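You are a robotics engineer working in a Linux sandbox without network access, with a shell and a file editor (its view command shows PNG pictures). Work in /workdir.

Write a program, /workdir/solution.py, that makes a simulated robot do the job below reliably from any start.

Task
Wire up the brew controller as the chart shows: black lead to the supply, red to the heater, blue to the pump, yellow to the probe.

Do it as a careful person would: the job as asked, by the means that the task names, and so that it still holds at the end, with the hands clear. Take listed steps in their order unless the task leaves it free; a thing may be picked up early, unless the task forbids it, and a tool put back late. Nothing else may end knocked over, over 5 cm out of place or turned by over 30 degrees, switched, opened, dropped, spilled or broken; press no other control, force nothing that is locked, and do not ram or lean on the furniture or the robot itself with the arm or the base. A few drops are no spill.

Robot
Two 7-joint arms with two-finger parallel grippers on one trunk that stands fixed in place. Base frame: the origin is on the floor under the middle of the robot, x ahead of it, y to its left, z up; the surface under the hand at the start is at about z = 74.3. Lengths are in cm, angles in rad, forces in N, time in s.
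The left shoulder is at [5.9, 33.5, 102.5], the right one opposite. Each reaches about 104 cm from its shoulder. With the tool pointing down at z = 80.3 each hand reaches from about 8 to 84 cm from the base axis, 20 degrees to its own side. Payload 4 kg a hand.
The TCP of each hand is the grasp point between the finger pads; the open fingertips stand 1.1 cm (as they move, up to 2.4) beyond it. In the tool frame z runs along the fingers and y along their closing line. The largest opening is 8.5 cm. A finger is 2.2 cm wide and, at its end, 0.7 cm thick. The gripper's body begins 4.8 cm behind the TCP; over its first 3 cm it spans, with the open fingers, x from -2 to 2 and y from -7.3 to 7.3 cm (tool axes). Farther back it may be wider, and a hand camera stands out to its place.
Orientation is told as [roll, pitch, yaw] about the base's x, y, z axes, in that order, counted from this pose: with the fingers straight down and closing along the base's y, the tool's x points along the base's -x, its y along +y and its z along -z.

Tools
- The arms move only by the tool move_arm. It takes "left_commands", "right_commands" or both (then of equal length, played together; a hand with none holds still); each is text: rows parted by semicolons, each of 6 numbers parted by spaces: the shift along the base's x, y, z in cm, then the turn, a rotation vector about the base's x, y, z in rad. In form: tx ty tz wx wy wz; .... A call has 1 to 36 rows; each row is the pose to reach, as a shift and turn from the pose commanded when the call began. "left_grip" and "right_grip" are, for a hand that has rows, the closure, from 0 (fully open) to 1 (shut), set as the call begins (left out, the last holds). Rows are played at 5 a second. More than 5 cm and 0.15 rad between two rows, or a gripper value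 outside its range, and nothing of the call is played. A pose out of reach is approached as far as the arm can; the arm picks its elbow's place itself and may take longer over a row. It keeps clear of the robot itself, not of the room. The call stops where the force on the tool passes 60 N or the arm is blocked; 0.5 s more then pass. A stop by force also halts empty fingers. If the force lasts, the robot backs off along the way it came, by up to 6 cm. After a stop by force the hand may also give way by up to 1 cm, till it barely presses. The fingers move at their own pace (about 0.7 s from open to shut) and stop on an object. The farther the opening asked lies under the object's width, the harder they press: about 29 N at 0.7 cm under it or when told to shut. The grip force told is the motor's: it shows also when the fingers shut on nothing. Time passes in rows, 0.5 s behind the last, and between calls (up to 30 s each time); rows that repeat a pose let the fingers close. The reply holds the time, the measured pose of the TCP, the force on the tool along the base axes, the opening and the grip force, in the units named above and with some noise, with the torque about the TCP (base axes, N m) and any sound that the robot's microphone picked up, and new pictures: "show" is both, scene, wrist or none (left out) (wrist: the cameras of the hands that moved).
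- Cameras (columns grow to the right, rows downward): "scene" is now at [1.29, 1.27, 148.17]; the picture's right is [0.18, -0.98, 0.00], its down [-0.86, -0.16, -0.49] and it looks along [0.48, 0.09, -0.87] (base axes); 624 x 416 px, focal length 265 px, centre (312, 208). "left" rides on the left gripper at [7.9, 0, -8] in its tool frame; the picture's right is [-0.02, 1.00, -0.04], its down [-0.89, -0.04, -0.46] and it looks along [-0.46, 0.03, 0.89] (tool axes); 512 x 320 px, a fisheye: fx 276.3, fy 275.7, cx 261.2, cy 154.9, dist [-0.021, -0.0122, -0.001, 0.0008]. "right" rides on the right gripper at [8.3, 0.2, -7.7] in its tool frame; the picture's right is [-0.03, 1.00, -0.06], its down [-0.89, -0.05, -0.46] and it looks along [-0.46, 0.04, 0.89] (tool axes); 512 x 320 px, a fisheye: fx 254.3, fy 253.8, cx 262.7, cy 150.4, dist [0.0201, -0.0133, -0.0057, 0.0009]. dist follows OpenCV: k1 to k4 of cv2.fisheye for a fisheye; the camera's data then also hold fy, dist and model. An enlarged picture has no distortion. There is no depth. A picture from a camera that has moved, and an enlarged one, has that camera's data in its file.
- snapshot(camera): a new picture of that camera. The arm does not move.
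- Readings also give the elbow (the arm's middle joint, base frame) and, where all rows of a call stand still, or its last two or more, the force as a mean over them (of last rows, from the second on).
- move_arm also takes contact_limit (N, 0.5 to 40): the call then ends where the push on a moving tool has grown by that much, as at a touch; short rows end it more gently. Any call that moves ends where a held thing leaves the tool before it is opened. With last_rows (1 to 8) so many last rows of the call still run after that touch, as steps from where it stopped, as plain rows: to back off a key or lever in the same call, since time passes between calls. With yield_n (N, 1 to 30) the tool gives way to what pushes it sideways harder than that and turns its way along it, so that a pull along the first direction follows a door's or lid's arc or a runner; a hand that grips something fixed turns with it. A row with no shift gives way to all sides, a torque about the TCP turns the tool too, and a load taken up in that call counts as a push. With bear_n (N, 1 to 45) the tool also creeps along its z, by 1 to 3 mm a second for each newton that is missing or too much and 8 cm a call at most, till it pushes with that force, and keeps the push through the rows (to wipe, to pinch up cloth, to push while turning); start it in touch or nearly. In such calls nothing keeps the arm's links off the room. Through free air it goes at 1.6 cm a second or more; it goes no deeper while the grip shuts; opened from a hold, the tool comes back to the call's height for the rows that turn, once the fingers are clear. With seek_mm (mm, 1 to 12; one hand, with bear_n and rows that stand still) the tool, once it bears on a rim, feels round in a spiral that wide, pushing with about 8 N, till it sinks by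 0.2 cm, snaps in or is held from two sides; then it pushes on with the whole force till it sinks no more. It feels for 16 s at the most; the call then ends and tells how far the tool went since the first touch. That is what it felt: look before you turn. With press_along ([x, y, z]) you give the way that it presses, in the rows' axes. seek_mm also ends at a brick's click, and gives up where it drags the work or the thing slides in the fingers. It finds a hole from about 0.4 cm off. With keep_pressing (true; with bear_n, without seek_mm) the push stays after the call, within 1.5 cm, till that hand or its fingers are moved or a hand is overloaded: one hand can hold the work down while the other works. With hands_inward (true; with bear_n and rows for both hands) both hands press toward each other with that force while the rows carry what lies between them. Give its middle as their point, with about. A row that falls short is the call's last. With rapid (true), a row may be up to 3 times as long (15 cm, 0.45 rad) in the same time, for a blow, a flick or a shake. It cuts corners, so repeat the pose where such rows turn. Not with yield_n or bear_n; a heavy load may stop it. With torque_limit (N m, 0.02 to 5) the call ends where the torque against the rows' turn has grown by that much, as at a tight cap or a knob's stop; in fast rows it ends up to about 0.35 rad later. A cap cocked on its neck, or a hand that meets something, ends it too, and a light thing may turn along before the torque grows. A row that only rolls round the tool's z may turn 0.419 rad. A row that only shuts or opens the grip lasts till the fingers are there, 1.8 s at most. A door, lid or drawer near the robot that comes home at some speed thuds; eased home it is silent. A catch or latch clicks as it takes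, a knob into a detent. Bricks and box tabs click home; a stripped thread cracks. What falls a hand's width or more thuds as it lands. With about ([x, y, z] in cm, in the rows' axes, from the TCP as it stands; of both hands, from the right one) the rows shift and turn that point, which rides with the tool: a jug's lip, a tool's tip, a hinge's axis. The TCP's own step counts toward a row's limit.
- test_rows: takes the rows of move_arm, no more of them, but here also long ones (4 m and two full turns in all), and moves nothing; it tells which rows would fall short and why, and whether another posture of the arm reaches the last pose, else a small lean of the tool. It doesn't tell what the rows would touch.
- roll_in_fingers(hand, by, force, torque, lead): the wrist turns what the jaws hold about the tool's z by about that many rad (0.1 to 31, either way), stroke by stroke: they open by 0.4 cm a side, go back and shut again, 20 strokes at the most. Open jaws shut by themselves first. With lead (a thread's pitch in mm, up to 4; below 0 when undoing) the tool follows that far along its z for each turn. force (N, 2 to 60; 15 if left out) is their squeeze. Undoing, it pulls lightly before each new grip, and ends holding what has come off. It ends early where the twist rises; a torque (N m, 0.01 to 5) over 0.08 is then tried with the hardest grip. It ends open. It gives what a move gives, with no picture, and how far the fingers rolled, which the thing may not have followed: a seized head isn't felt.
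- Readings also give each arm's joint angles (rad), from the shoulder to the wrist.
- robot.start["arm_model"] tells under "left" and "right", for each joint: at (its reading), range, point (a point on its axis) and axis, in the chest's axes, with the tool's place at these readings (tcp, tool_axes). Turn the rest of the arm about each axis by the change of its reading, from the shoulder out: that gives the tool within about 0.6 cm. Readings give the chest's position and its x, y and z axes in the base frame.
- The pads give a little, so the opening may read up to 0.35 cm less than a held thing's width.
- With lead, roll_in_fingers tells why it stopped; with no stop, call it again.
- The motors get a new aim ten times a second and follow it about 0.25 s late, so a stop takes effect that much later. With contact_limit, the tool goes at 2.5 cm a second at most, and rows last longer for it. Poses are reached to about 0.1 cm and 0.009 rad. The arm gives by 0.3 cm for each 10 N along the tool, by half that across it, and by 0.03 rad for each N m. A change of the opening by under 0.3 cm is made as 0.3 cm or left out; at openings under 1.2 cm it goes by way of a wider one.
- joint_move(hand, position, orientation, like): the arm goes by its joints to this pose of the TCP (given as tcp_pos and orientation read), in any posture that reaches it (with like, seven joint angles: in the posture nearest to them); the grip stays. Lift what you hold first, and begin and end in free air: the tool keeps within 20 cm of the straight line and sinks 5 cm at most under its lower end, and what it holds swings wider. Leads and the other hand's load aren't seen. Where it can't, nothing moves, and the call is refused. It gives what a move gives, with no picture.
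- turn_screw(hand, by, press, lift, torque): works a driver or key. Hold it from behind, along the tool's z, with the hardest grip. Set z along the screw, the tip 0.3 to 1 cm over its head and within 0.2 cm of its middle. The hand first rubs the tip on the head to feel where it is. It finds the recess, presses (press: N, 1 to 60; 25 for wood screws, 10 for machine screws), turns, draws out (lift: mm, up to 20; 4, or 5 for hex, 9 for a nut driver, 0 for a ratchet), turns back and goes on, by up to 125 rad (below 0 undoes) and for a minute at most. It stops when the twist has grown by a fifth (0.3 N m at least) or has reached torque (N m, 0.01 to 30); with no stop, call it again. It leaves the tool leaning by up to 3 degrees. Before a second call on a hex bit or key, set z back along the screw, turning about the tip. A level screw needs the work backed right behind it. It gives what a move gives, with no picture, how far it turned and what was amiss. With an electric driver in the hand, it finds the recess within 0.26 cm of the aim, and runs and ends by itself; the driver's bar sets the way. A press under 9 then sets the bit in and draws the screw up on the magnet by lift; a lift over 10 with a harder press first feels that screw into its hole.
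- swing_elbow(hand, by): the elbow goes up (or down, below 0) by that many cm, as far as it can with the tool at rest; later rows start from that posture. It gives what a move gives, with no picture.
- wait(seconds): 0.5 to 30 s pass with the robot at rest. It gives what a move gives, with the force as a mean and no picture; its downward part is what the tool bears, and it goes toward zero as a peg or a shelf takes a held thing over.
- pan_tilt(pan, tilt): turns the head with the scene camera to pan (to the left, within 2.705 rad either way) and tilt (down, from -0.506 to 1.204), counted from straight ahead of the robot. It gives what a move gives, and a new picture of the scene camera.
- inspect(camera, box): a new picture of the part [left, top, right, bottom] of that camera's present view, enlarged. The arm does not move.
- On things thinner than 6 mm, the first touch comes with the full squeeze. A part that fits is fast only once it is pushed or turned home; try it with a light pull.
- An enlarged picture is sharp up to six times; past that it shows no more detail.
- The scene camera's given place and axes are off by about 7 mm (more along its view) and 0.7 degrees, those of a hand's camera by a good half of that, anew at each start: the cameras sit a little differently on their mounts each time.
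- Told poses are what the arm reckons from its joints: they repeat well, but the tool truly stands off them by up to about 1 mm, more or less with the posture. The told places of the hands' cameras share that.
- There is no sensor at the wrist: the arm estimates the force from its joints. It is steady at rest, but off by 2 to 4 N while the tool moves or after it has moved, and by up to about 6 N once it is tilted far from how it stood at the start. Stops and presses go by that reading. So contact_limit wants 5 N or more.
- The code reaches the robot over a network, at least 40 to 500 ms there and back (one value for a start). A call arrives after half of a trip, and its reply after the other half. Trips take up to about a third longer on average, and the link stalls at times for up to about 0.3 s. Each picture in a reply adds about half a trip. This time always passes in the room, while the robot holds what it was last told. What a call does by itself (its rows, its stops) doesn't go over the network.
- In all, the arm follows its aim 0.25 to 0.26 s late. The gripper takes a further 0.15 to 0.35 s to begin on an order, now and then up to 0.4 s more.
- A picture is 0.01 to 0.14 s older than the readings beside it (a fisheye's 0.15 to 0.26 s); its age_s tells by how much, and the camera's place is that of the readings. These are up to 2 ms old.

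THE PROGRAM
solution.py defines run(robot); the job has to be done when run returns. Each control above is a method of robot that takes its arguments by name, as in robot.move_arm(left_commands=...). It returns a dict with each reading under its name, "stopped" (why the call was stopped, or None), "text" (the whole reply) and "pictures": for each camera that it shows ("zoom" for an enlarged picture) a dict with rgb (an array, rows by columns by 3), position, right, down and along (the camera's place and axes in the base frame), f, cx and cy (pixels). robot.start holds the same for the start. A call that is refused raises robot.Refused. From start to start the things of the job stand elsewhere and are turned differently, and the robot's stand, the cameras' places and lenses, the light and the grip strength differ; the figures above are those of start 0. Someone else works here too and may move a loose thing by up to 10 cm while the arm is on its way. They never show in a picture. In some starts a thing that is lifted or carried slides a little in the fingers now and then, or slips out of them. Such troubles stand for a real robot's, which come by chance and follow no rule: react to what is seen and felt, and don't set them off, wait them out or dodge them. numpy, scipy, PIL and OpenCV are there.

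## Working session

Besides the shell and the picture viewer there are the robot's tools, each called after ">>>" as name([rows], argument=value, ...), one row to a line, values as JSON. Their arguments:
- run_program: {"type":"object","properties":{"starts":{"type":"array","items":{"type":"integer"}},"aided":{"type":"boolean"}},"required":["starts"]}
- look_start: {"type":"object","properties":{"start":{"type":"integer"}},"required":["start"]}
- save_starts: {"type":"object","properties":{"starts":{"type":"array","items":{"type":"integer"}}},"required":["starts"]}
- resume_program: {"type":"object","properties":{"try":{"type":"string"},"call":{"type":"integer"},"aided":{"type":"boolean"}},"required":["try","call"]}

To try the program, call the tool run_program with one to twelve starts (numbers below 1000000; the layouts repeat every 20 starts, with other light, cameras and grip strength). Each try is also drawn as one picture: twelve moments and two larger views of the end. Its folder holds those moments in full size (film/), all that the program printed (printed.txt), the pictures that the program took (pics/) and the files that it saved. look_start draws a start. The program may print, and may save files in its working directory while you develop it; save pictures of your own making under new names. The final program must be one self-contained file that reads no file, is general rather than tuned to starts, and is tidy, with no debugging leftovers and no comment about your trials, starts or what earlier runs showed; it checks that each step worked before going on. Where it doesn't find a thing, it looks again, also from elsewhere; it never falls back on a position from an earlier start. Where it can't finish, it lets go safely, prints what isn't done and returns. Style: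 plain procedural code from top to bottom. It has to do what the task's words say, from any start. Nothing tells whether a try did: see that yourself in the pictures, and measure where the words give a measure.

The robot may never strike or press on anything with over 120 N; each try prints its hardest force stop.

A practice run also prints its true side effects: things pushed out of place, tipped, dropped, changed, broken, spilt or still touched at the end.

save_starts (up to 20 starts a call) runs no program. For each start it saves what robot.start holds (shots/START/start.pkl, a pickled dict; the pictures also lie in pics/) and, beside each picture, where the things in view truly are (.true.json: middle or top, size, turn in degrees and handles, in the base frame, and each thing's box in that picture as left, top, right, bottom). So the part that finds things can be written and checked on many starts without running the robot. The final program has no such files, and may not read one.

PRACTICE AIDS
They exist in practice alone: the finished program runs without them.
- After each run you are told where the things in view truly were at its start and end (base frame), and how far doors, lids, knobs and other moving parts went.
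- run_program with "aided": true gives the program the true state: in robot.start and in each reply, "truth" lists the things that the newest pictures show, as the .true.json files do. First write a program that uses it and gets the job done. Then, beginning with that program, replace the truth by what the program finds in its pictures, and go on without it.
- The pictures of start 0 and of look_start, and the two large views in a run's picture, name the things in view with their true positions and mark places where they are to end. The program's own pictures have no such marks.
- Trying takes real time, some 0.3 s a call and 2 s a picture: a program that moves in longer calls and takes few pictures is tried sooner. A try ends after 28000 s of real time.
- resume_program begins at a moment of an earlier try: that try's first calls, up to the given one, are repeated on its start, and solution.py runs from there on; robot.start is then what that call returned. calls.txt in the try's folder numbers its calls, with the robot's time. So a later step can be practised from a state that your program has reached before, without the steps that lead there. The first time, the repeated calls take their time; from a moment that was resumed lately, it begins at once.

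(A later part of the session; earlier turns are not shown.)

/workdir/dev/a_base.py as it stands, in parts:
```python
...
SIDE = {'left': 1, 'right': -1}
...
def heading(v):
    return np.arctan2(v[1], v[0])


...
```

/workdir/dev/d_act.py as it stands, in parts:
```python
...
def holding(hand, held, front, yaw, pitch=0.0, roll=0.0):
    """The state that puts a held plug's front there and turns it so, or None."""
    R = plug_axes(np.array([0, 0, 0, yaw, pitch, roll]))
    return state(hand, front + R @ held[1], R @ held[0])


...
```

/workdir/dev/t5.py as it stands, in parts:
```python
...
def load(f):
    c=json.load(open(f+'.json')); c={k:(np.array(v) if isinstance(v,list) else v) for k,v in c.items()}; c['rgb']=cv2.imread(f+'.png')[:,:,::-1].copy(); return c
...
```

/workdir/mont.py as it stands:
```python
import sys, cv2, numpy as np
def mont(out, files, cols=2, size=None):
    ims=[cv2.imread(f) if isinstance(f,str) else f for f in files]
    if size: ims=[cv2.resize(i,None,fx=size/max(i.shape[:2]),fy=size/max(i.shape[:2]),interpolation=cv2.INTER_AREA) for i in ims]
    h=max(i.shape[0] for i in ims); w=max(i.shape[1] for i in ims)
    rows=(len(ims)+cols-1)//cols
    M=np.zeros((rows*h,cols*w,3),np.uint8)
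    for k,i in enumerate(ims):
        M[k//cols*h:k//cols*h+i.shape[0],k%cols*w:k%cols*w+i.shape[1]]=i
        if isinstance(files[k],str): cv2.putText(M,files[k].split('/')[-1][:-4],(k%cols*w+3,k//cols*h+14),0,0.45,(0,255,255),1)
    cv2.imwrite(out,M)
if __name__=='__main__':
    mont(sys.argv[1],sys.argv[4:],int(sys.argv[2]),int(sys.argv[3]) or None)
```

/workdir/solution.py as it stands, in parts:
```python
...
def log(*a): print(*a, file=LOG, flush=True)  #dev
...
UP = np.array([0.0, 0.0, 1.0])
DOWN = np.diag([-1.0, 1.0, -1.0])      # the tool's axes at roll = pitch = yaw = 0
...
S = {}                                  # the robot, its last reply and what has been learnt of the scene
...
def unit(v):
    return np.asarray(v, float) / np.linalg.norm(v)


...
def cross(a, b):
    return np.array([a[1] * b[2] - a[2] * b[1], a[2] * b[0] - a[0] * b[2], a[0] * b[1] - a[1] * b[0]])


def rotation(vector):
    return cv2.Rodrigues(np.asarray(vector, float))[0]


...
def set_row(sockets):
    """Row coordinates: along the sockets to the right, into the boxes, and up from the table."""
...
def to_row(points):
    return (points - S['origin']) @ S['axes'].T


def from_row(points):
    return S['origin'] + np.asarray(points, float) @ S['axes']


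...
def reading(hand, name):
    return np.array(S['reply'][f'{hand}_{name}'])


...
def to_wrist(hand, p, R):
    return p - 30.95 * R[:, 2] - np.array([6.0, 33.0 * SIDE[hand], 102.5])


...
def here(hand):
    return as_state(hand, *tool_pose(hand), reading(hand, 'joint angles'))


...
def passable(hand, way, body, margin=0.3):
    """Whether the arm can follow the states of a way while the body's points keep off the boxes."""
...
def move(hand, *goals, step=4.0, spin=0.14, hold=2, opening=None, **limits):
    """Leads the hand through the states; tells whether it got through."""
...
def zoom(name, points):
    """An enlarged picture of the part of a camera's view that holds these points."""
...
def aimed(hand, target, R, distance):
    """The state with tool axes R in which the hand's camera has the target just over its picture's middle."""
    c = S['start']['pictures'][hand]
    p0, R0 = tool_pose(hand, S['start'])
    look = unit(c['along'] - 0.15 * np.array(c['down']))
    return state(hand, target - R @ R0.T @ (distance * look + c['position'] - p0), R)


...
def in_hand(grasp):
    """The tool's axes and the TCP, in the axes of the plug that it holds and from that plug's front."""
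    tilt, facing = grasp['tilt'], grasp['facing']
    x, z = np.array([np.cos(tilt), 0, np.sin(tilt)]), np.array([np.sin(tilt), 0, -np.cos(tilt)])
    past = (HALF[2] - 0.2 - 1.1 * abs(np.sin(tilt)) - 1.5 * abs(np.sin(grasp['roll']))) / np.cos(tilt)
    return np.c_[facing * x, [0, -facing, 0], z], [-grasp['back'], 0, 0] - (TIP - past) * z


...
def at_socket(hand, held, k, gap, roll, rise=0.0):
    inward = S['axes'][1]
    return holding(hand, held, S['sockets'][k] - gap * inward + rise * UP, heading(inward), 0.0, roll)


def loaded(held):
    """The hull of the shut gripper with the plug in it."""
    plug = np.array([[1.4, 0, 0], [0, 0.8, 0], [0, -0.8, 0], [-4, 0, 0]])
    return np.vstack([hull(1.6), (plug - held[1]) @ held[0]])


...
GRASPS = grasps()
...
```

View /workdir/view/a.png

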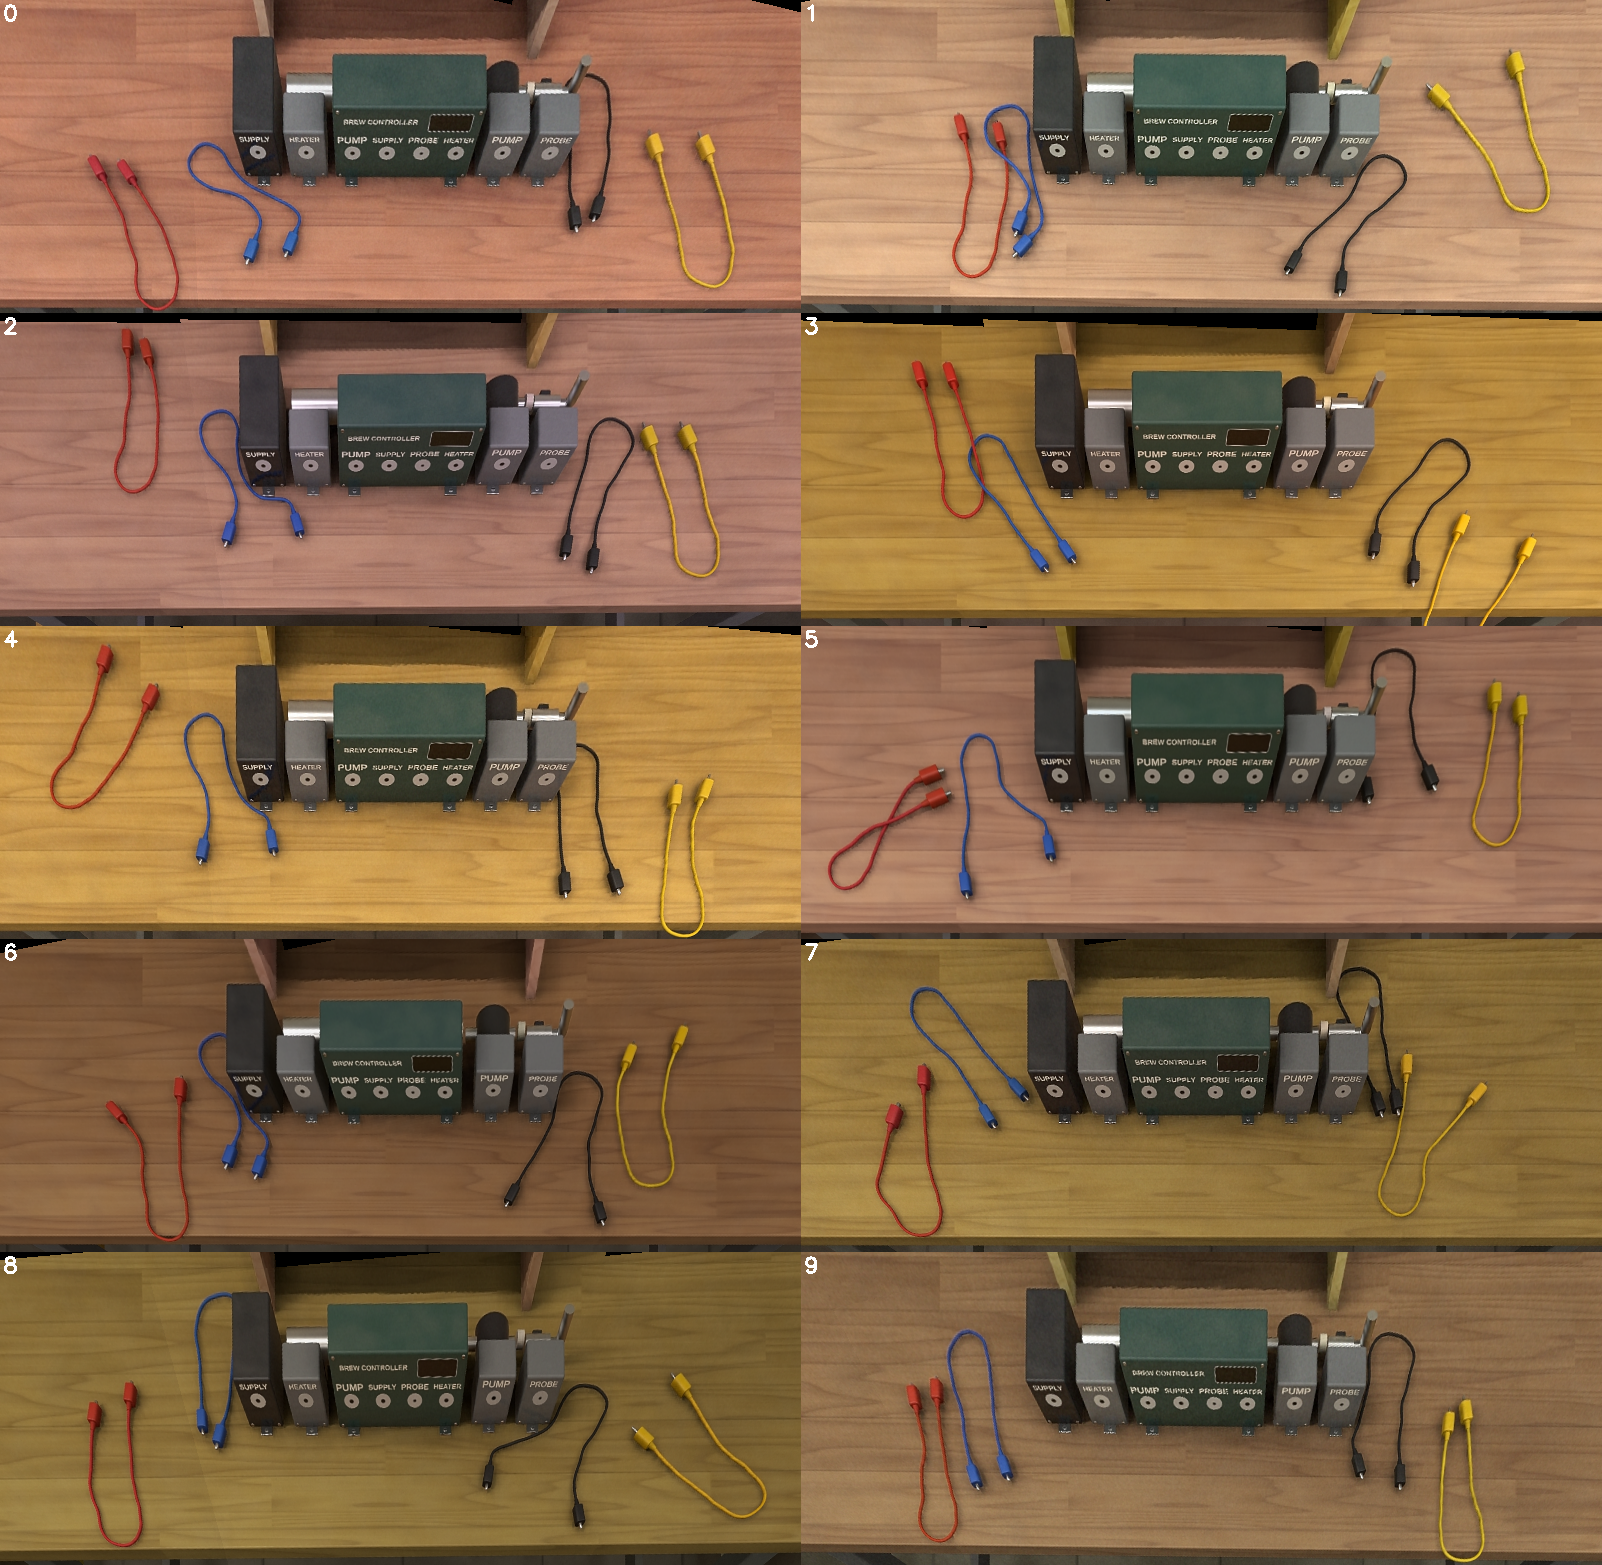

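View /workdir/view/b.png

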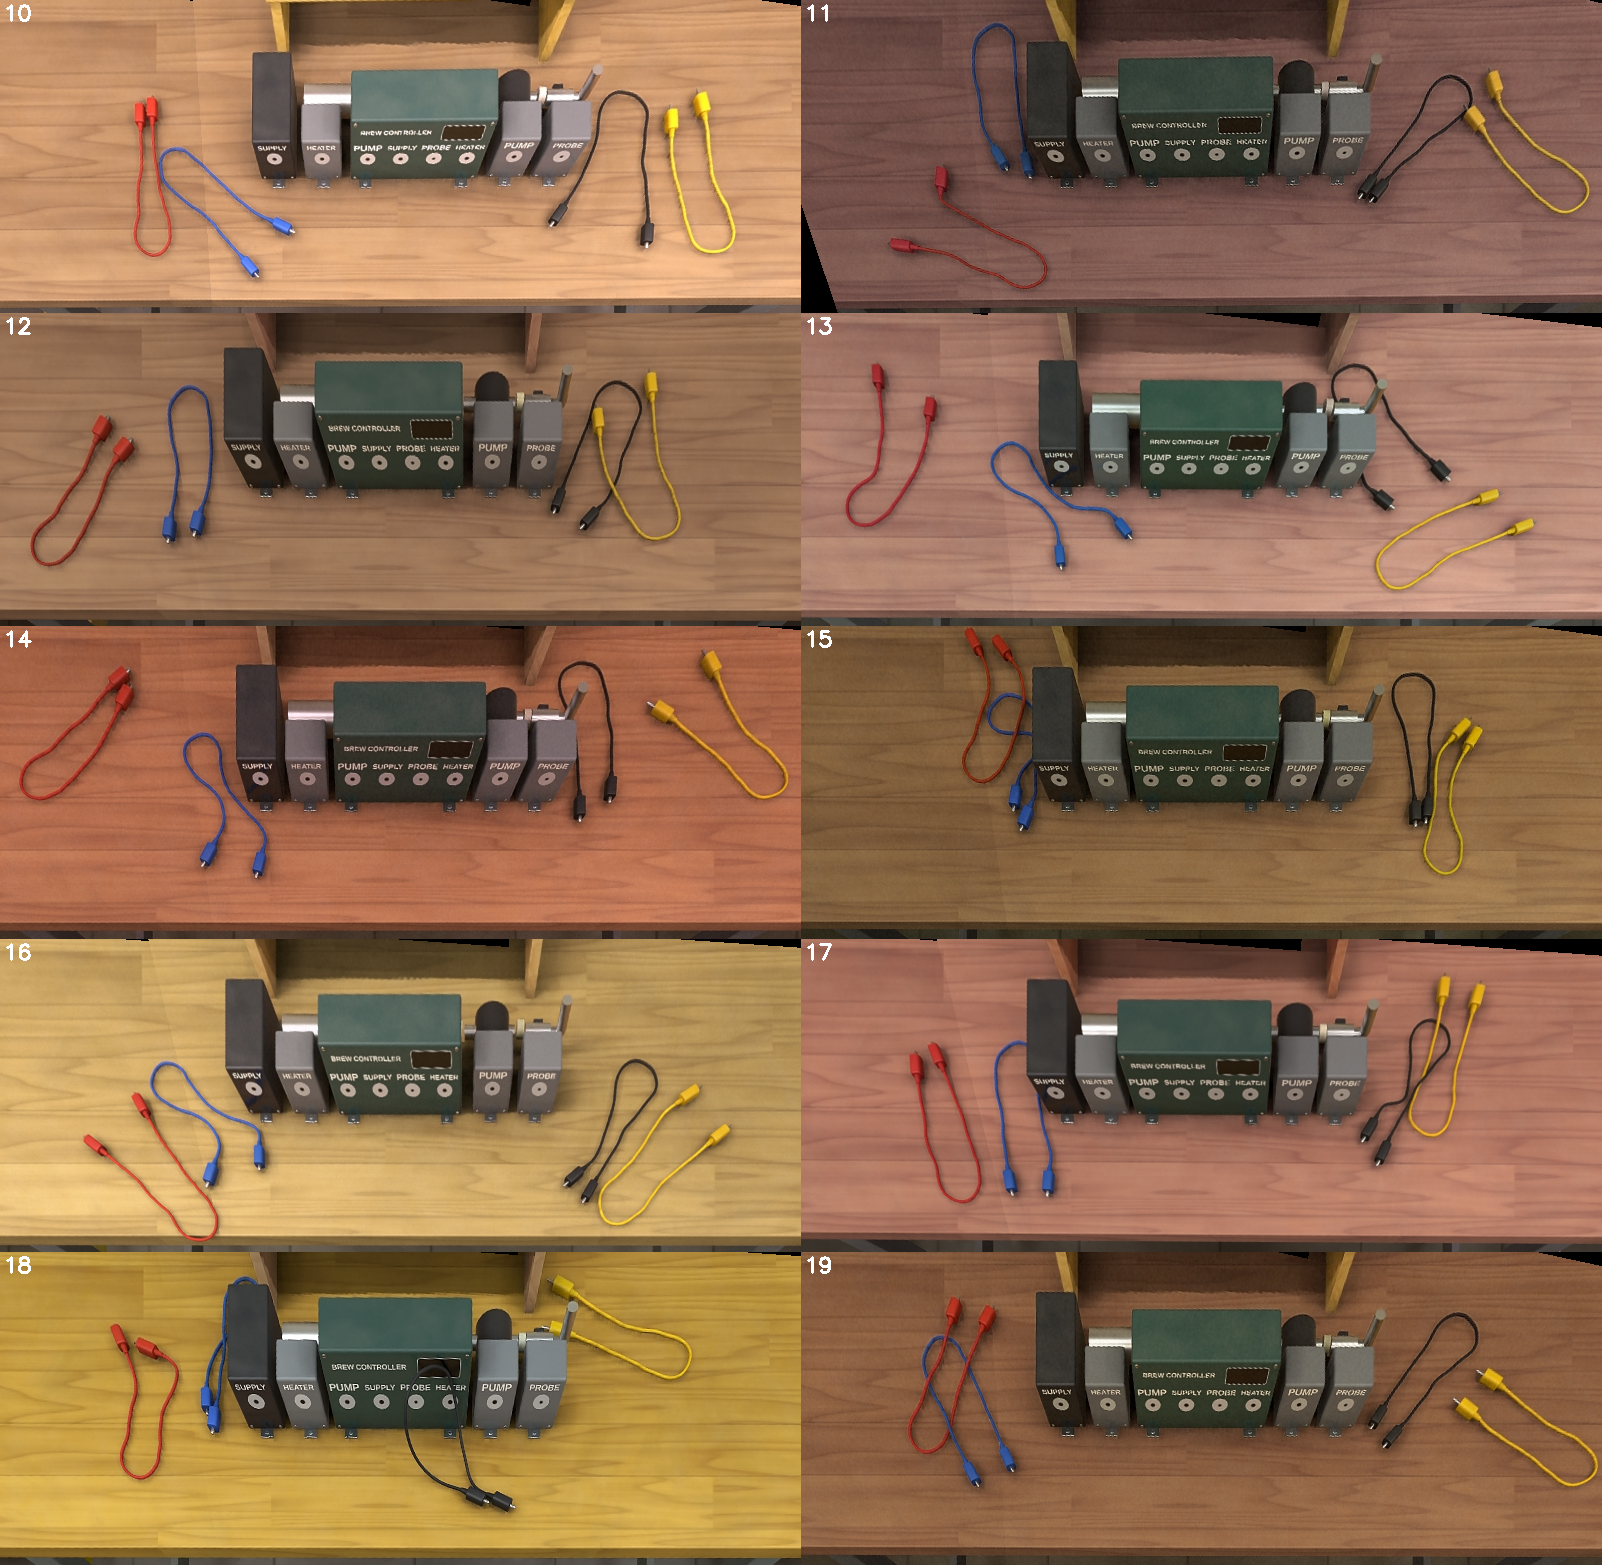

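```bash
cd /workdir
cat > dev/x4.py <<'E'

def setup(robot):
    sv=pickle.load(open('/workdir/runs/014_start0/000_survey.pkl','rb')); set_row(sv[3])
    S.update(robot=robot,reply=robot.start,start=pickle.load(open('/workdir/shots/0/start.pkl','rb')),errors=sv[4],seated={},lead='black')
def raised(hand, p, yaw):
    axis = cross(unit(to_wrist(hand, p, DOWN) * [1, 1, 0]), UP)
    for lean in (0.2, 0.4, 0.6, 0.8, 1.0):
        x = np.r_[p, lean * axis[:2], yaw]
        more = np.r_[p, (lean + 0.15) * axis[:2], yaw]
        if passable(hand, [x, x], np.zeros((1, 3))):
            return more
def show():
    pts=from_row([[a,b,c] for a in (-10,50) for b in (-22,12) for c in (0,45)]); zoom('left',pts)
    log('P',[(to_row(np.array(t['centre'])),t['yaw'],t['tilt']) for t in S['truth'] if t['name']=='black plug'],reading('right','wrist_force'))
def run(robot):
    setup(robot); hand='right'; right,inward,_=S['axes']
    o=aimed('left',from_row([22,-6,16]),rotation(1.0*cross(unit(right+0.45*inward),UP))@rotation(UP*2.3)@DOWN,58); log('P',o)
    move('left',o)
    g=[g for g in GRASPS if g['facing']==-1][0]; held=in_hand(g)
    x=here(hand); goal=at_socket(hand,held,3,7,0,4)
    W=[((31,-3,10),0),((33,0,22),0.2),((35,2,36),0.5),((35,2,50),0.7),((29,-3,50),0.8),((29,-3,41),0.8)]
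    way=[raised(hand,from_row(p),x[5]+f*(goal[5]-x[5])) for p,f in W]; log('P',way)
    way[0]=np.r_[way[0][:3],x[3:]]
    way+=[(way[-1]+goal)/2,goal]; log('P',passable(hand,way,loaded(held)))
    for w in way: move(hand,w,step=2); show()
    move(hand,at_socket(hand, held, 3, 3, 0, 3.5), at_socket(hand, held, 3, 2.6, 0),step=1.5); show()
E
cat $(cat dev/LIB) dev/x4.py > solution.py; python3 -m py_compile solution.py; cat > /tmp/a.py <<'E'
exec(open('/workdir/dev/x4.py').read())
class R: start={}
setup(R); right,inward,_=S['axes']
print(aimed('left',from_row([22,-6,16]),rotation(1.0*cross(unit(right+0.45*inward),UP))@rotation(UP*2.3)@DOWN,58))
for p,y in (((31,-3,10),3.08),((33,0,22),3.8),((35,2,36),4.8),((35,2,50),5.5),((29,-3,50),5.8),((29,-3,41),5.8)): print(raised('right',from_row(p),y))
E
./rt /tmp/a.py
```

```text
[ 41.1   12.27 124.55  -0.79  -0.61   2.3 ]
[ 64.57 -23.9   84.27   0.05  -0.35   3.08]
[ 67.95 -25.15  96.27   0.04  -0.35   3.8 ]
[ 70.36 -26.64 110.27   0.03  -0.35   4.8 ]
[ 70.36 -26.64 124.27   0.05  -0.55   5.5 ]
[ 64.11 -21.96 124.27   0.1   -0.54   5.8 ]
[ 64.11 -21.96 115.27   0.07  -0.34   5.8 ]
```

>>> resume_program(try="runs/014_start0", call=43, aided=true)

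```text
start 0: the program ran to its end; ended at 140 s after 19 calls; force stops 0; side effects: wl black b is still touched; picture: runs/021_start0/film.png
truly, at the start (base frame, cm): black lead middle [74.0, -19.9, 74.6]; black plug middle [60.2, -20.9, 75.1], turned -69.0 degrees; black plug middle [62.5, -24.0, 75.1], turned -93.0 degrees; red lead middle [39.8, 42.9, 74.6]; red plug middle [49.9, 52.9, 75.1], turned -49.0 degrees; red plug middle [50.4, 48.3, 75.1], turned -43.0 degrees; blue lead middle [52.6, 31.1, 74.6]; blue plug middle [43.3, 26.8, 75.1], turned -96.0 degrees; blue plug middle [45.8, 21.2, 75.1], turned -99.0 degrees; yellow lead middle [63.3, -40.9, 74.6]; yellow plug middle [73.9, -30.5, 75.1], turned -58.0 degrees; yellow plug middle [75.6, -38.3, 75.1], turned -54.0 degrees
truly, at the end (base frame, cm): black lead middle [44.8, -2.9, 74.9]; black plug middle [56.6, -15.9, 75.1], turned 59.0 degrees; black plug middle [55.5, 8.4, 79.0], turned 103.0 degrees; red lead middle [39.8, 42.9, 74.6]; red plug middle [49.9, 52.9, 75.1], turned -49.0 degrees; red plug middle [50.4, 48.3, 75.1], turned -43.0 degrees; blue lead middle [52.6, 31.1, 74.6]; blue plug middle [43.3, 26.8, 75.1], turned -96.0 degrees; blue plug middle [45.8, 21.2, 75.1], turned -99.0 degrees; yellow lead middle [63.3, -40.9, 74.6]; yellow plug middle [73.9, -30.5, 75.1], turned -58.0 degrees; yellow plug middle [75.6, -38.3, 75.1], turned -54.0 degrees; wiring chart middle [88.2, 13.6, 99.7], turned -77.0 degrees
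```

```bash
cd /workdir && python3 mont.py view/m.png 3 500 $(ls runs/021_start0/pics/*zoom*.png | tail -9); grep '^P' runs/021_start0/log.txt | cut -c1-250 | tail -10
```

```text
P True
P [(array([27.04, -6.65,  0.83]), -69.0, 90), (array([30.84, -3.65,  7.93]), -93.0, 90)] [ 0.6  1.4 -1.2]
P [(array([25.78, -6.76,  0.83]), -68.0, 90), (array([33.07,  0.55, 19.93]), -56.0, 61)] [ 0.3 -0.5  0.7]
P [(array([25.64, -7.35,  1.53]), -157.0, 58), (array([35.21,  2.61, 33.93]), 4.0, 79)] [ 0.8  0.2 -0.1]
P [(array([27.34, -7.55,  5.73]), -107.0, 11), (array([35.33,  3.09, 48.23]), 49.0, 98)] [ 0.4  0.6 -0.6]
P [(array([27.72, -2.09,  4.33]), -90.0, 14), (array([29.12, -1.8 , 48.23]), 68.0, 104)] [0.6 0.2 0.7]
P [(array([23.74, -8.85,  2.23]), -98.0, 33), (array([29.1 , -2.31, 39.03]), 66.0, 95)] [ 0.9 -0.7  0.9]
P [(array([22.61, -9.71,  0.83]), 78.0, 90), (array([13.25, -5.42, 23.83]), 84.0, 96)] [-0.2 -1.5  0.3]
P [(array([21.46, -8.92,  0.93]), 57.0, 90), (array([-2.45, -8.77,  8.63]), 103.0, 92)] [0.4 0.6 0.5]
P [(array([21.37, -8.9 ,  0.83]), 59.0, 90), (array([-2.53, -4.34,  4.73]), 103.0, 93)] [0.7 0.7 1.7]
```

View /workdir/view/m.png

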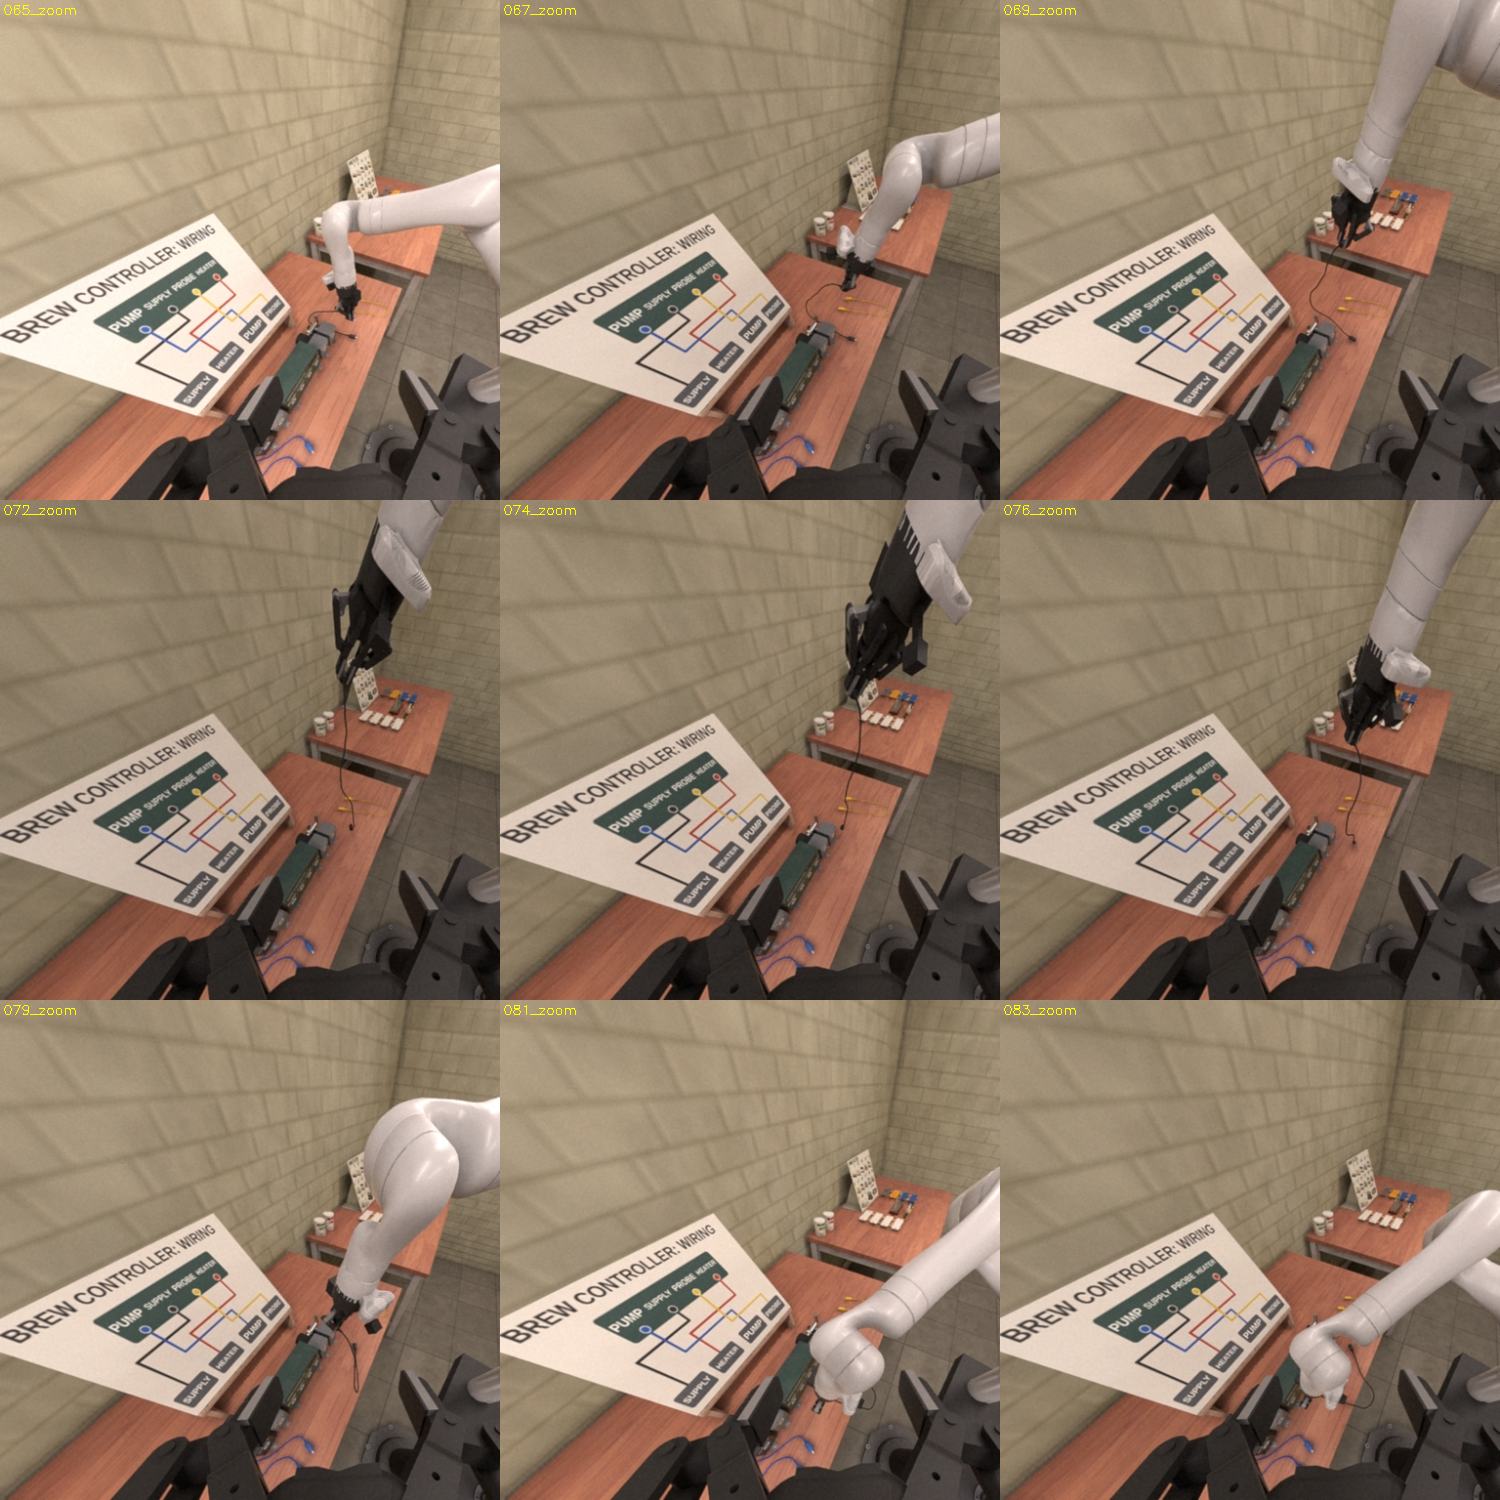

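```bash
cd /workdir && cat > dev/t15.py <<'E'
for L in range(20):
    D=pickle.load(open(f'data/{L}.pkl','rb')); S.update(seated={}); set_row(D['sock']); out=f'{L:2d} {S["origin"][:2]} {heading(S["axes"][1]):5.2f} '
    for hand in SIDE:
        out+=' '+hand[0]+':'
        for k in range(8):
            best='-'
            for ch,tilt,roll in (('a',.2,0),('b',.2,.2),('c',.5,.2),('d',.5,.4))[::-1]:
                held=in_hand(dict(tilt=tilt,facing=1,roll=0,back=1.8))
                if at_socket(hand,held,k,-2.5,-roll*SIDE[hand]) is not None: best=ch
            out+=best
        held=in_hand(GRASPS[0])
        for yaw in (np.pi/2,-np.pi/2):
            es=[e for e in range(-70,71) if holding(hand,held,from_row([e,-8,0.8]),heading(S['axes'][1])+yaw) is not None]
            out+=f' [{min(es):3d},{max(es):3d}]{len(es)-max(es)+min(es)-1:3d}'
    print(out)
E
./rt dev/t15.py
```

```text
 0 [60.31  6.94]  0.23  l:aaaaaaaa [-70, 15]  0 [-70, 32]  0 r:baaaaaaa [-30, 66]  0 [-14, 70]  0
 1 [ 57.8  -18.48] -0.18  l:aaaaabcc [-70,  1]  0 [-70, 17]  0 r:aaaaaaaa [-45, 70]  0 [-28, 70]  0
 2 [55.78 -7.83]  0.01  l:aaaaaaab [-70, 10]  0 [-70, 27]  0 r:aaaaaaaa [-43, 70]  0 [-26, 70]  0
 3 [58.88 -3.47]  0.02  l:aaaaaaab [-70, 12]  0 [-70, 28]  0 r:aaaaaaaa [-36, 70]  0 [-20, 70]  0
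 4 [59.95 -1.61]  0.11  l:aaaaaaab [-70, 11]  0 [-70, 27]  0 r:aaaaaaaa [-36, 70]  0 [-20, 70]  0
 5 [67.27  0.46]  0.09  l:aaaaaabc [-70,  6]  0 [-70, 23]  0 r:baaaaaaa [-26, 66]  0 [-10, 70]  0
 6 [61.08 -3.56] -0.20  l:aaaaaaaa [-70, 16]  0 [-65, 33]  0 r:baaaaaaa [-29, 70]  0 [-12, 70]  0
 7 [61.01 -4.41] -0.13  l:aaaaaaab [-70, 13]  0 [-70, 30]  0 r:baaaaaaa [-31, 70]  0 [-14, 70]  0
 8 [69.47 -4.87] -0.10  l:aaaaaacc [-70,  2]  0 [-66, 19]  0 r:cbaaaaaa [-24, 70]  0 [ -8, 70]  0
 9 [61.57 -7.84] -0.25  l:aaaaaaab [-70, 12]  0 [-64, 29]  0 r:baaaaaaa [-31, 70]  0 [-14, 70]  0
10 [55.37 -2.25]  0.14  l:aaaaaaab [-70, 13]  0 [-70, 29]  0 r:aaaaaaaa [-42, 70]  0 [-25, 70]  0
11 [54.84 17.56]  0.25  l:aaaaaaaa [-70, 28]  0 [-70, 44]  0 r:cbaaaaaa [-22, 70]  0 [ -5, 70]  0
12 [64.42 26.91]  0.25  l:aaaaaaaa [-70, 26]  0 [-67, 43]  0 r:--cccbaa [  0, 70]  0 [ 17, 70]  0
13 [56.65 -2.12]  0.12  l:aaaaaaab [-70, 12]  0 [-70, 29]  0 r:aaaaaaaa [-40, 70]  0 [-23, 70]  0
14 [60.81 -3.14]  0.09  l:aaaaaaab [-70,  9]  0 [-70, 26]  0 r:aaaaaaaa [-37, 70]  0 [-20, 70]  0
15 [55.5   6.55]  0.14  l:aaaaaaaa [-70, 20]  0 [-70, 37]  0 r:baaaaaaa [-32, 70]  0 [-15, 70]  0
16 [64.62 14.96]  0.08  l:aaaaaaaa [-70, 22]  0 [-68, 39]  0 r:dcbbaaaa [-13, 70]  0 [  3, 70]  0
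17 [53.32  9.8 ]  0.07  l:aaaaaaaa [-70, 27]  0 [-70, 44]  0 r:baaaaaaa [-28, 70]  0 [-11, 70]  0
18 [66.98  8.28]  0.06  l:aaaaaaab [-70, 14]  0 [-70, 31]  0 r:ccbaaaaa [-18, 70]  0 [ -1, 70]  0
19 [59.03  7.48]  0.21  l:aaaaaaaa [-70, 17]  0 [-70, 34]  0 r:baaaaaaa [-30, 70]  0 [-13, 70]  0
```

```bash
cd /workdir && cat dev/x2.py; for r in 017 018 019; do echo == $r; grep -v ' to \[' runs/${r}_start0/log.txt | cut -c1-150 | head -50; done; grep -E 'push|home|touch|width' runs/014_start0/log.txt | head -60 | cut -c1-150
```

```text
def setup(robot):
    sv=pickle.load(open('/workdir/runs/014_start0/000_survey.pkl','rb')); set_row(sv[3])
    S.update(robot=robot,reply=robot.start,start=pickle.load(open('/workdir/shots/0/start.pkl','rb')),errors=sv[4],seated={},lead='yellow')
def run(robot):
    setup(robot); hand='right'; held=in_hand(GRASPS[0]); k=7; right,inward,_=S['axes']
    home=at_socket(hand,held,k,0,0)
    move(hand, at_socket(hand, held, k, 3, 0, 3.5), at_socket(hand, held, k, 2.6, 0), step=1.5)
    o=aimed('left',S['sockets'][k]-1.7*inward,rotation(1.1*cross(unit(right+0.25*inward),UP))@rotation(UP*1.6)@DOWN,30)
    if o is None: o=np.array([ 53.67,4.03,103.21,-0.8,-0.41,1.6 ])
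    def pic(): zoom('left',S['sockets'][k]+np.array([[a,b,c] for a in (-1,1) for b in (-6,1) for c in (-2,2)])@S['axes'])
    def steps(by,n,limit,gain):
        out=[]; side=np.zeros(3)
        for i in range(n):
            r=nudge(hand,by*inward+side,rows=2); S['aim']+=by*inward+side; f=S['axes']@(reading(hand,'wrist_force')-base); d=S['axes']@(here(hand)-home)[:3]
            side=gain*(f[0]*right+f[2]*UP)
            out.append(f"{-d[1]:.2f}[{d[0]:.2f},{d[2]:.2f}]/{-f[1]:.0f}({f[0]:.0f},{f[2]:.0f})"+('SNAP' if r.get('heard') else ''))
            if -f[1]>limit or r.get('heard'): break
        log('P',*out,(here(hand)-home)[3:],S['axes']@S['aim'])
    for b in (0.0,-0.1,0.1):
        x=shifted(home,-1.9*inward+0.05*right+b*UP); move(hand,x,step=0.7); move(hand,x); base=reading(hand,'wrist_force'); S['aim']=np.zeros(3)
        steps(0.3,14,26,0.04)
        nudge(hand,-S['aim'],rows=6); log('P back',S['reply'].get('heard'),reading(hand,'opening'))
== 017
P 1.53/1(-0,0) 1.53/8(-1,2) 1.42/14(-1,7) [-0.07 -1.42  0.12] [-0.    0.01 -0.  ] 1.56
P 1.43/9(-1,4) 1.44/3(-1,2) [-0.08 -1.44  0.08] [ 0. -0. -0.] 1.56
P open 2.46
== 018
P 1.50/1(-0,1) 1.21/3(-1,3) 0.82/6(-0,4) 0.72/10(0,6) 0.59/15(0,8) [-0.09 -0.59  0.14] [-0.    0.01 -0.  ] 1.56
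P 0.60/9(1,6) 0.61/4(0,4) [-0.08 -0.61  0.11] [ 0.  0. -0.] 1.56
P open 2.46
== 019
P 1.61[0.12,0.02]/1(-1,-0) 1.54[0.04,0.04]/5(-1,1) 1.54[0.04,0.05]/10(-1,4) 1.52[0.04,0.09]/15(-1,3) 1.50[0.04,0.11]/20(-0,4) 1.48[0.04,0.13]/24(0,4) 
P back None 1.56
P 1.65[0.01,-0.15]/1(1,-1) 1.54[0.02,-0.14]/5(0,0) 1.52[0.03,-0.22]/9(1,2) 1.51[0.03,-0.19]/14(0,2) 1.49[0.04,-0.18]/20(1,4) 1.47[0.04,-0.15]/24(0,3) 
P back None 1.56
   !! move_arm None snap
P 1.61[0.03,0.05]/1(-1,0) 1.34[-0.03,0.07]/2(-1,0) 1.17[-0.06,0.04]/4(-1,1) 1.00[-0.07,0.02]/8(-1,1) 0.78[-0.07,0.07]/9(-0,2) 0.71[-0.06,0.08]/11(-0,1
   !! move_arm None pop
P back pop 1.56
  touch True -0.04 [-0.3  0.2  2.1]
  width 1.56 [-0.3  0.2  1.1]
   push (0, 0) 0.55 0.64 3.6 [ 0.48 -3.61  1.8 ] [-0.03  0.91  0.14] None
   push (0, 0) 0.1 0.45 8.6 [ 2.06 -8.61  4.3 ] [-0.02  1.1   0.15] None
   push (0, 0) -0.35 0.31 14.0 [  2.73 -14.01   5.7 ] [-0.03  1.24  0.17] None
   push (0, 0) -0.8 -0.1 15.6 [  3.28 -15.58   5.1 ] [-0.02  1.65  0.21] snap
   home -1.1 -0.12 [  5.1  -20.44   6.6 ]
  touch True -0.15 [-0.3  0.9  0.5]
  width 1.56 [-0.2  0.5 -0.5]
   push (0, 0) 0.55 0.82 3.8 [-1.63 -3.83  1.9 ] [0.12 0.73 0.02] None
   push (0, 0) 0.1 0.62 8.9 [-2.33 -8.9   3.6 ] [0.11 0.93 0.05] None
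   push (0, 0) -0.35 0.15 8.5 [-1.09 -8.48  3.4 ] [0.1  1.4  0.07] snap
   home -0.65 0.15 [ -1.3  -13.67   5.4 ]
  touch True -0.14 [-0.3 -0.5  1.1]
  width 1.56 [ 0.9 -0.9  0. ]
   push (0, 0) 0.55 0.8 6.1 [-0.64 -6.12  0.7 ] [0.01 0.75 0.07] None
   push (0, 0) 0.1 0.69 10.9 [ -3.42 -10.9    2.4 ] [0.02 0.86 0.06] None
   push (0, 0) -0.35 0.37 13.6 [ -3.56 -13.65   3.1 ] [-0.    1.18  0.07] None
   push (0, 0) -0.8 0.16 17.2 [ -4.71 -17.18   4.4 ] [0.03 1.39 0.09] snap
   home -1.1 0.15 [ -6.11 -21.78   5.4 ]
  touch True -0.05 [0.5 0.8 1.4]
  width 1.56 [1.2 0.7 0. ]
   push (0, 0) 0.55 0.71 4.5 [ 0.27 -4.48  2.8 ] [-0.    0.84  0.1 ] None
   push (0, 0) 0.1 0.48 9.3 [ 1.8  -9.27  5.1 ] [-0.    1.07  0.11] None
   push (0, 0) -0.35 0.09 10.4 [  2.06 -10.36   5.3 ] [-0.02  1.46  0.12] snap
   home -0.65 0.08 [  3.56 -14.83   7.  ]
  touch True -0.15 [0.2 0.3 0.7]
  width 1.56 [0.3 0.5 0.9]
   push (0, 0) 0.55 0.86 4.0 [-2.6  -4.01  2.2 ] [-0.03  0.69 -0.01] None
   push (0, 0) 0.1 0.69 8.6 [-5.65 -8.62  3.6 ] [0.01 0.86 0.03] None
   push (0, 0) -0.35 0.61 13.4 [ -7.2 -13.4   5.5] [-0.    0.94  0.04] None
   push (0, 0) -0.8 0.28 15.2 [ -8.35 -15.18   5.3 ] [0.01 1.27 0.05] None
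   push (0, 0) -1.25 0.1 19.3 [ -9.85 -19.34   6.7 ] [0.02 1.45 0.05] snap
   home -1.55 0.07 [-10.57 -22.77   7.6 ]
  touch True -0.04 [-0.1  0.7  1.7]
  width 1.56 [0.  0.9 0.1]
   push (0, 0) 1.0 1.21 4.3 [-0.92 -4.3   1.8 ] [-0.12  0.79  0.04] None
   push (0, 0) 0.55 0.89 7.7 [-0.5  -7.69  2.9 ] [-0.13  1.11  0.06] None
   push (0, 0) 0.1 0.87 14.9 [ -0.56 -14.87   5.9 ] [-0.12  1.13  0.08] None
   push (0, 0) -0.35 0.77 21.7 [ -0.34 -21.71   7.7 ] [-0.1   1.23  0.01] None
   push (0, 0) -0.8 0.71 26.2 [  0.53 -26.24   9.  ] [-0.12  1.29 -0.01] None
   push (0, 0) -1.25 0.57 27.1 [  0.64 -27.09  10.7 ] [-0.11  1.43 -0.03] None
   push (0, 0) -1.7 0.48 27.4 [ -0.25 -27.39  11.3 ] [-0.1   1.52 -0.05] None
   push (0, 0) -2.15 0.43 27.3 [ -0.33 -27.27  11.9 ] [-0.1   1.57 -0.06] None
   push (0, 0) -2.6 0.32 27.3 [ -0.13 -27.31  12.3 ] [-0.11  1.68 -0.09] None
   push (0, 0) -3.05 0.22 27.5 [ -0.18 -27.51  12.7 ] [-0.1   1.78 -0.13] None
   push (0, 1) 1.0 1.06 2.8 [ 0.25 -2.84 -0.6 ] [-0.08  0.94 -0.03] None
   push (0, 1) 0.55 1.04 11.6 [  0.52 -11.64   2.7 ] [-0.07  0.96 -0.04] None
   push (0, 1) 0.1 1.03 19.6 [  0.87 -19.64   6.2 ] [-0.07  0.97 -0.03] None
   push (0, 1) -0.35 0.91 23.3 [  1.03 -23.27   5.2 ] [-0.1   1.09 -0.22] None
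   push (0, 1) -0.8 0.7 25.5 [  0.82 -25.48   3.1 ] [-0.09  1.3  -0.53] None
   push (0, 1) -1.25 0.54 27.1 [  0.95 -27.06   1.9 ] [-0.08  1.46 -0.73] None
   push (0, 1) -1.7 0.37 26.3 [  0.1  -26.34   0.8 ] [-0.08  1.63 -0.88] None
   push (0, 1) -2.15 0.24 26.4 [  0.49 -26.43  -1.3 ] [-0.08  1.76 -1.04] None
   push (0, 1) -2.6 -0.09 26.2 [ -0.17 -26.17  -5.4 ] [-0.09  2.09 -1.36] None
   push (0, 1) -3.05 -0.82 24.1 [  0.83 -24.15  -6.3 ] [-0.09  2.82 -1.32] None
   push (0, -1) 1.0 1.11 -0.4 [-1.56  0.37  0.  ] [-0.05  0.89 -0.  ] None
   push (0, -1) 0.55 0.59 -0.3 [-1.58  0.27 -0.1 ] [-0.07  1.41 -0.02] None
   push (0, -1) 0.1 0.15 0.5 [-1.86 -0.48 -0.1 ] [-0.08  1.85 -0.01] None
   push (0, -1) -0.35 -0.28 -0.1 [-2.23  0.12  0.  ] [-0.06  2.28 -0.01] None
```

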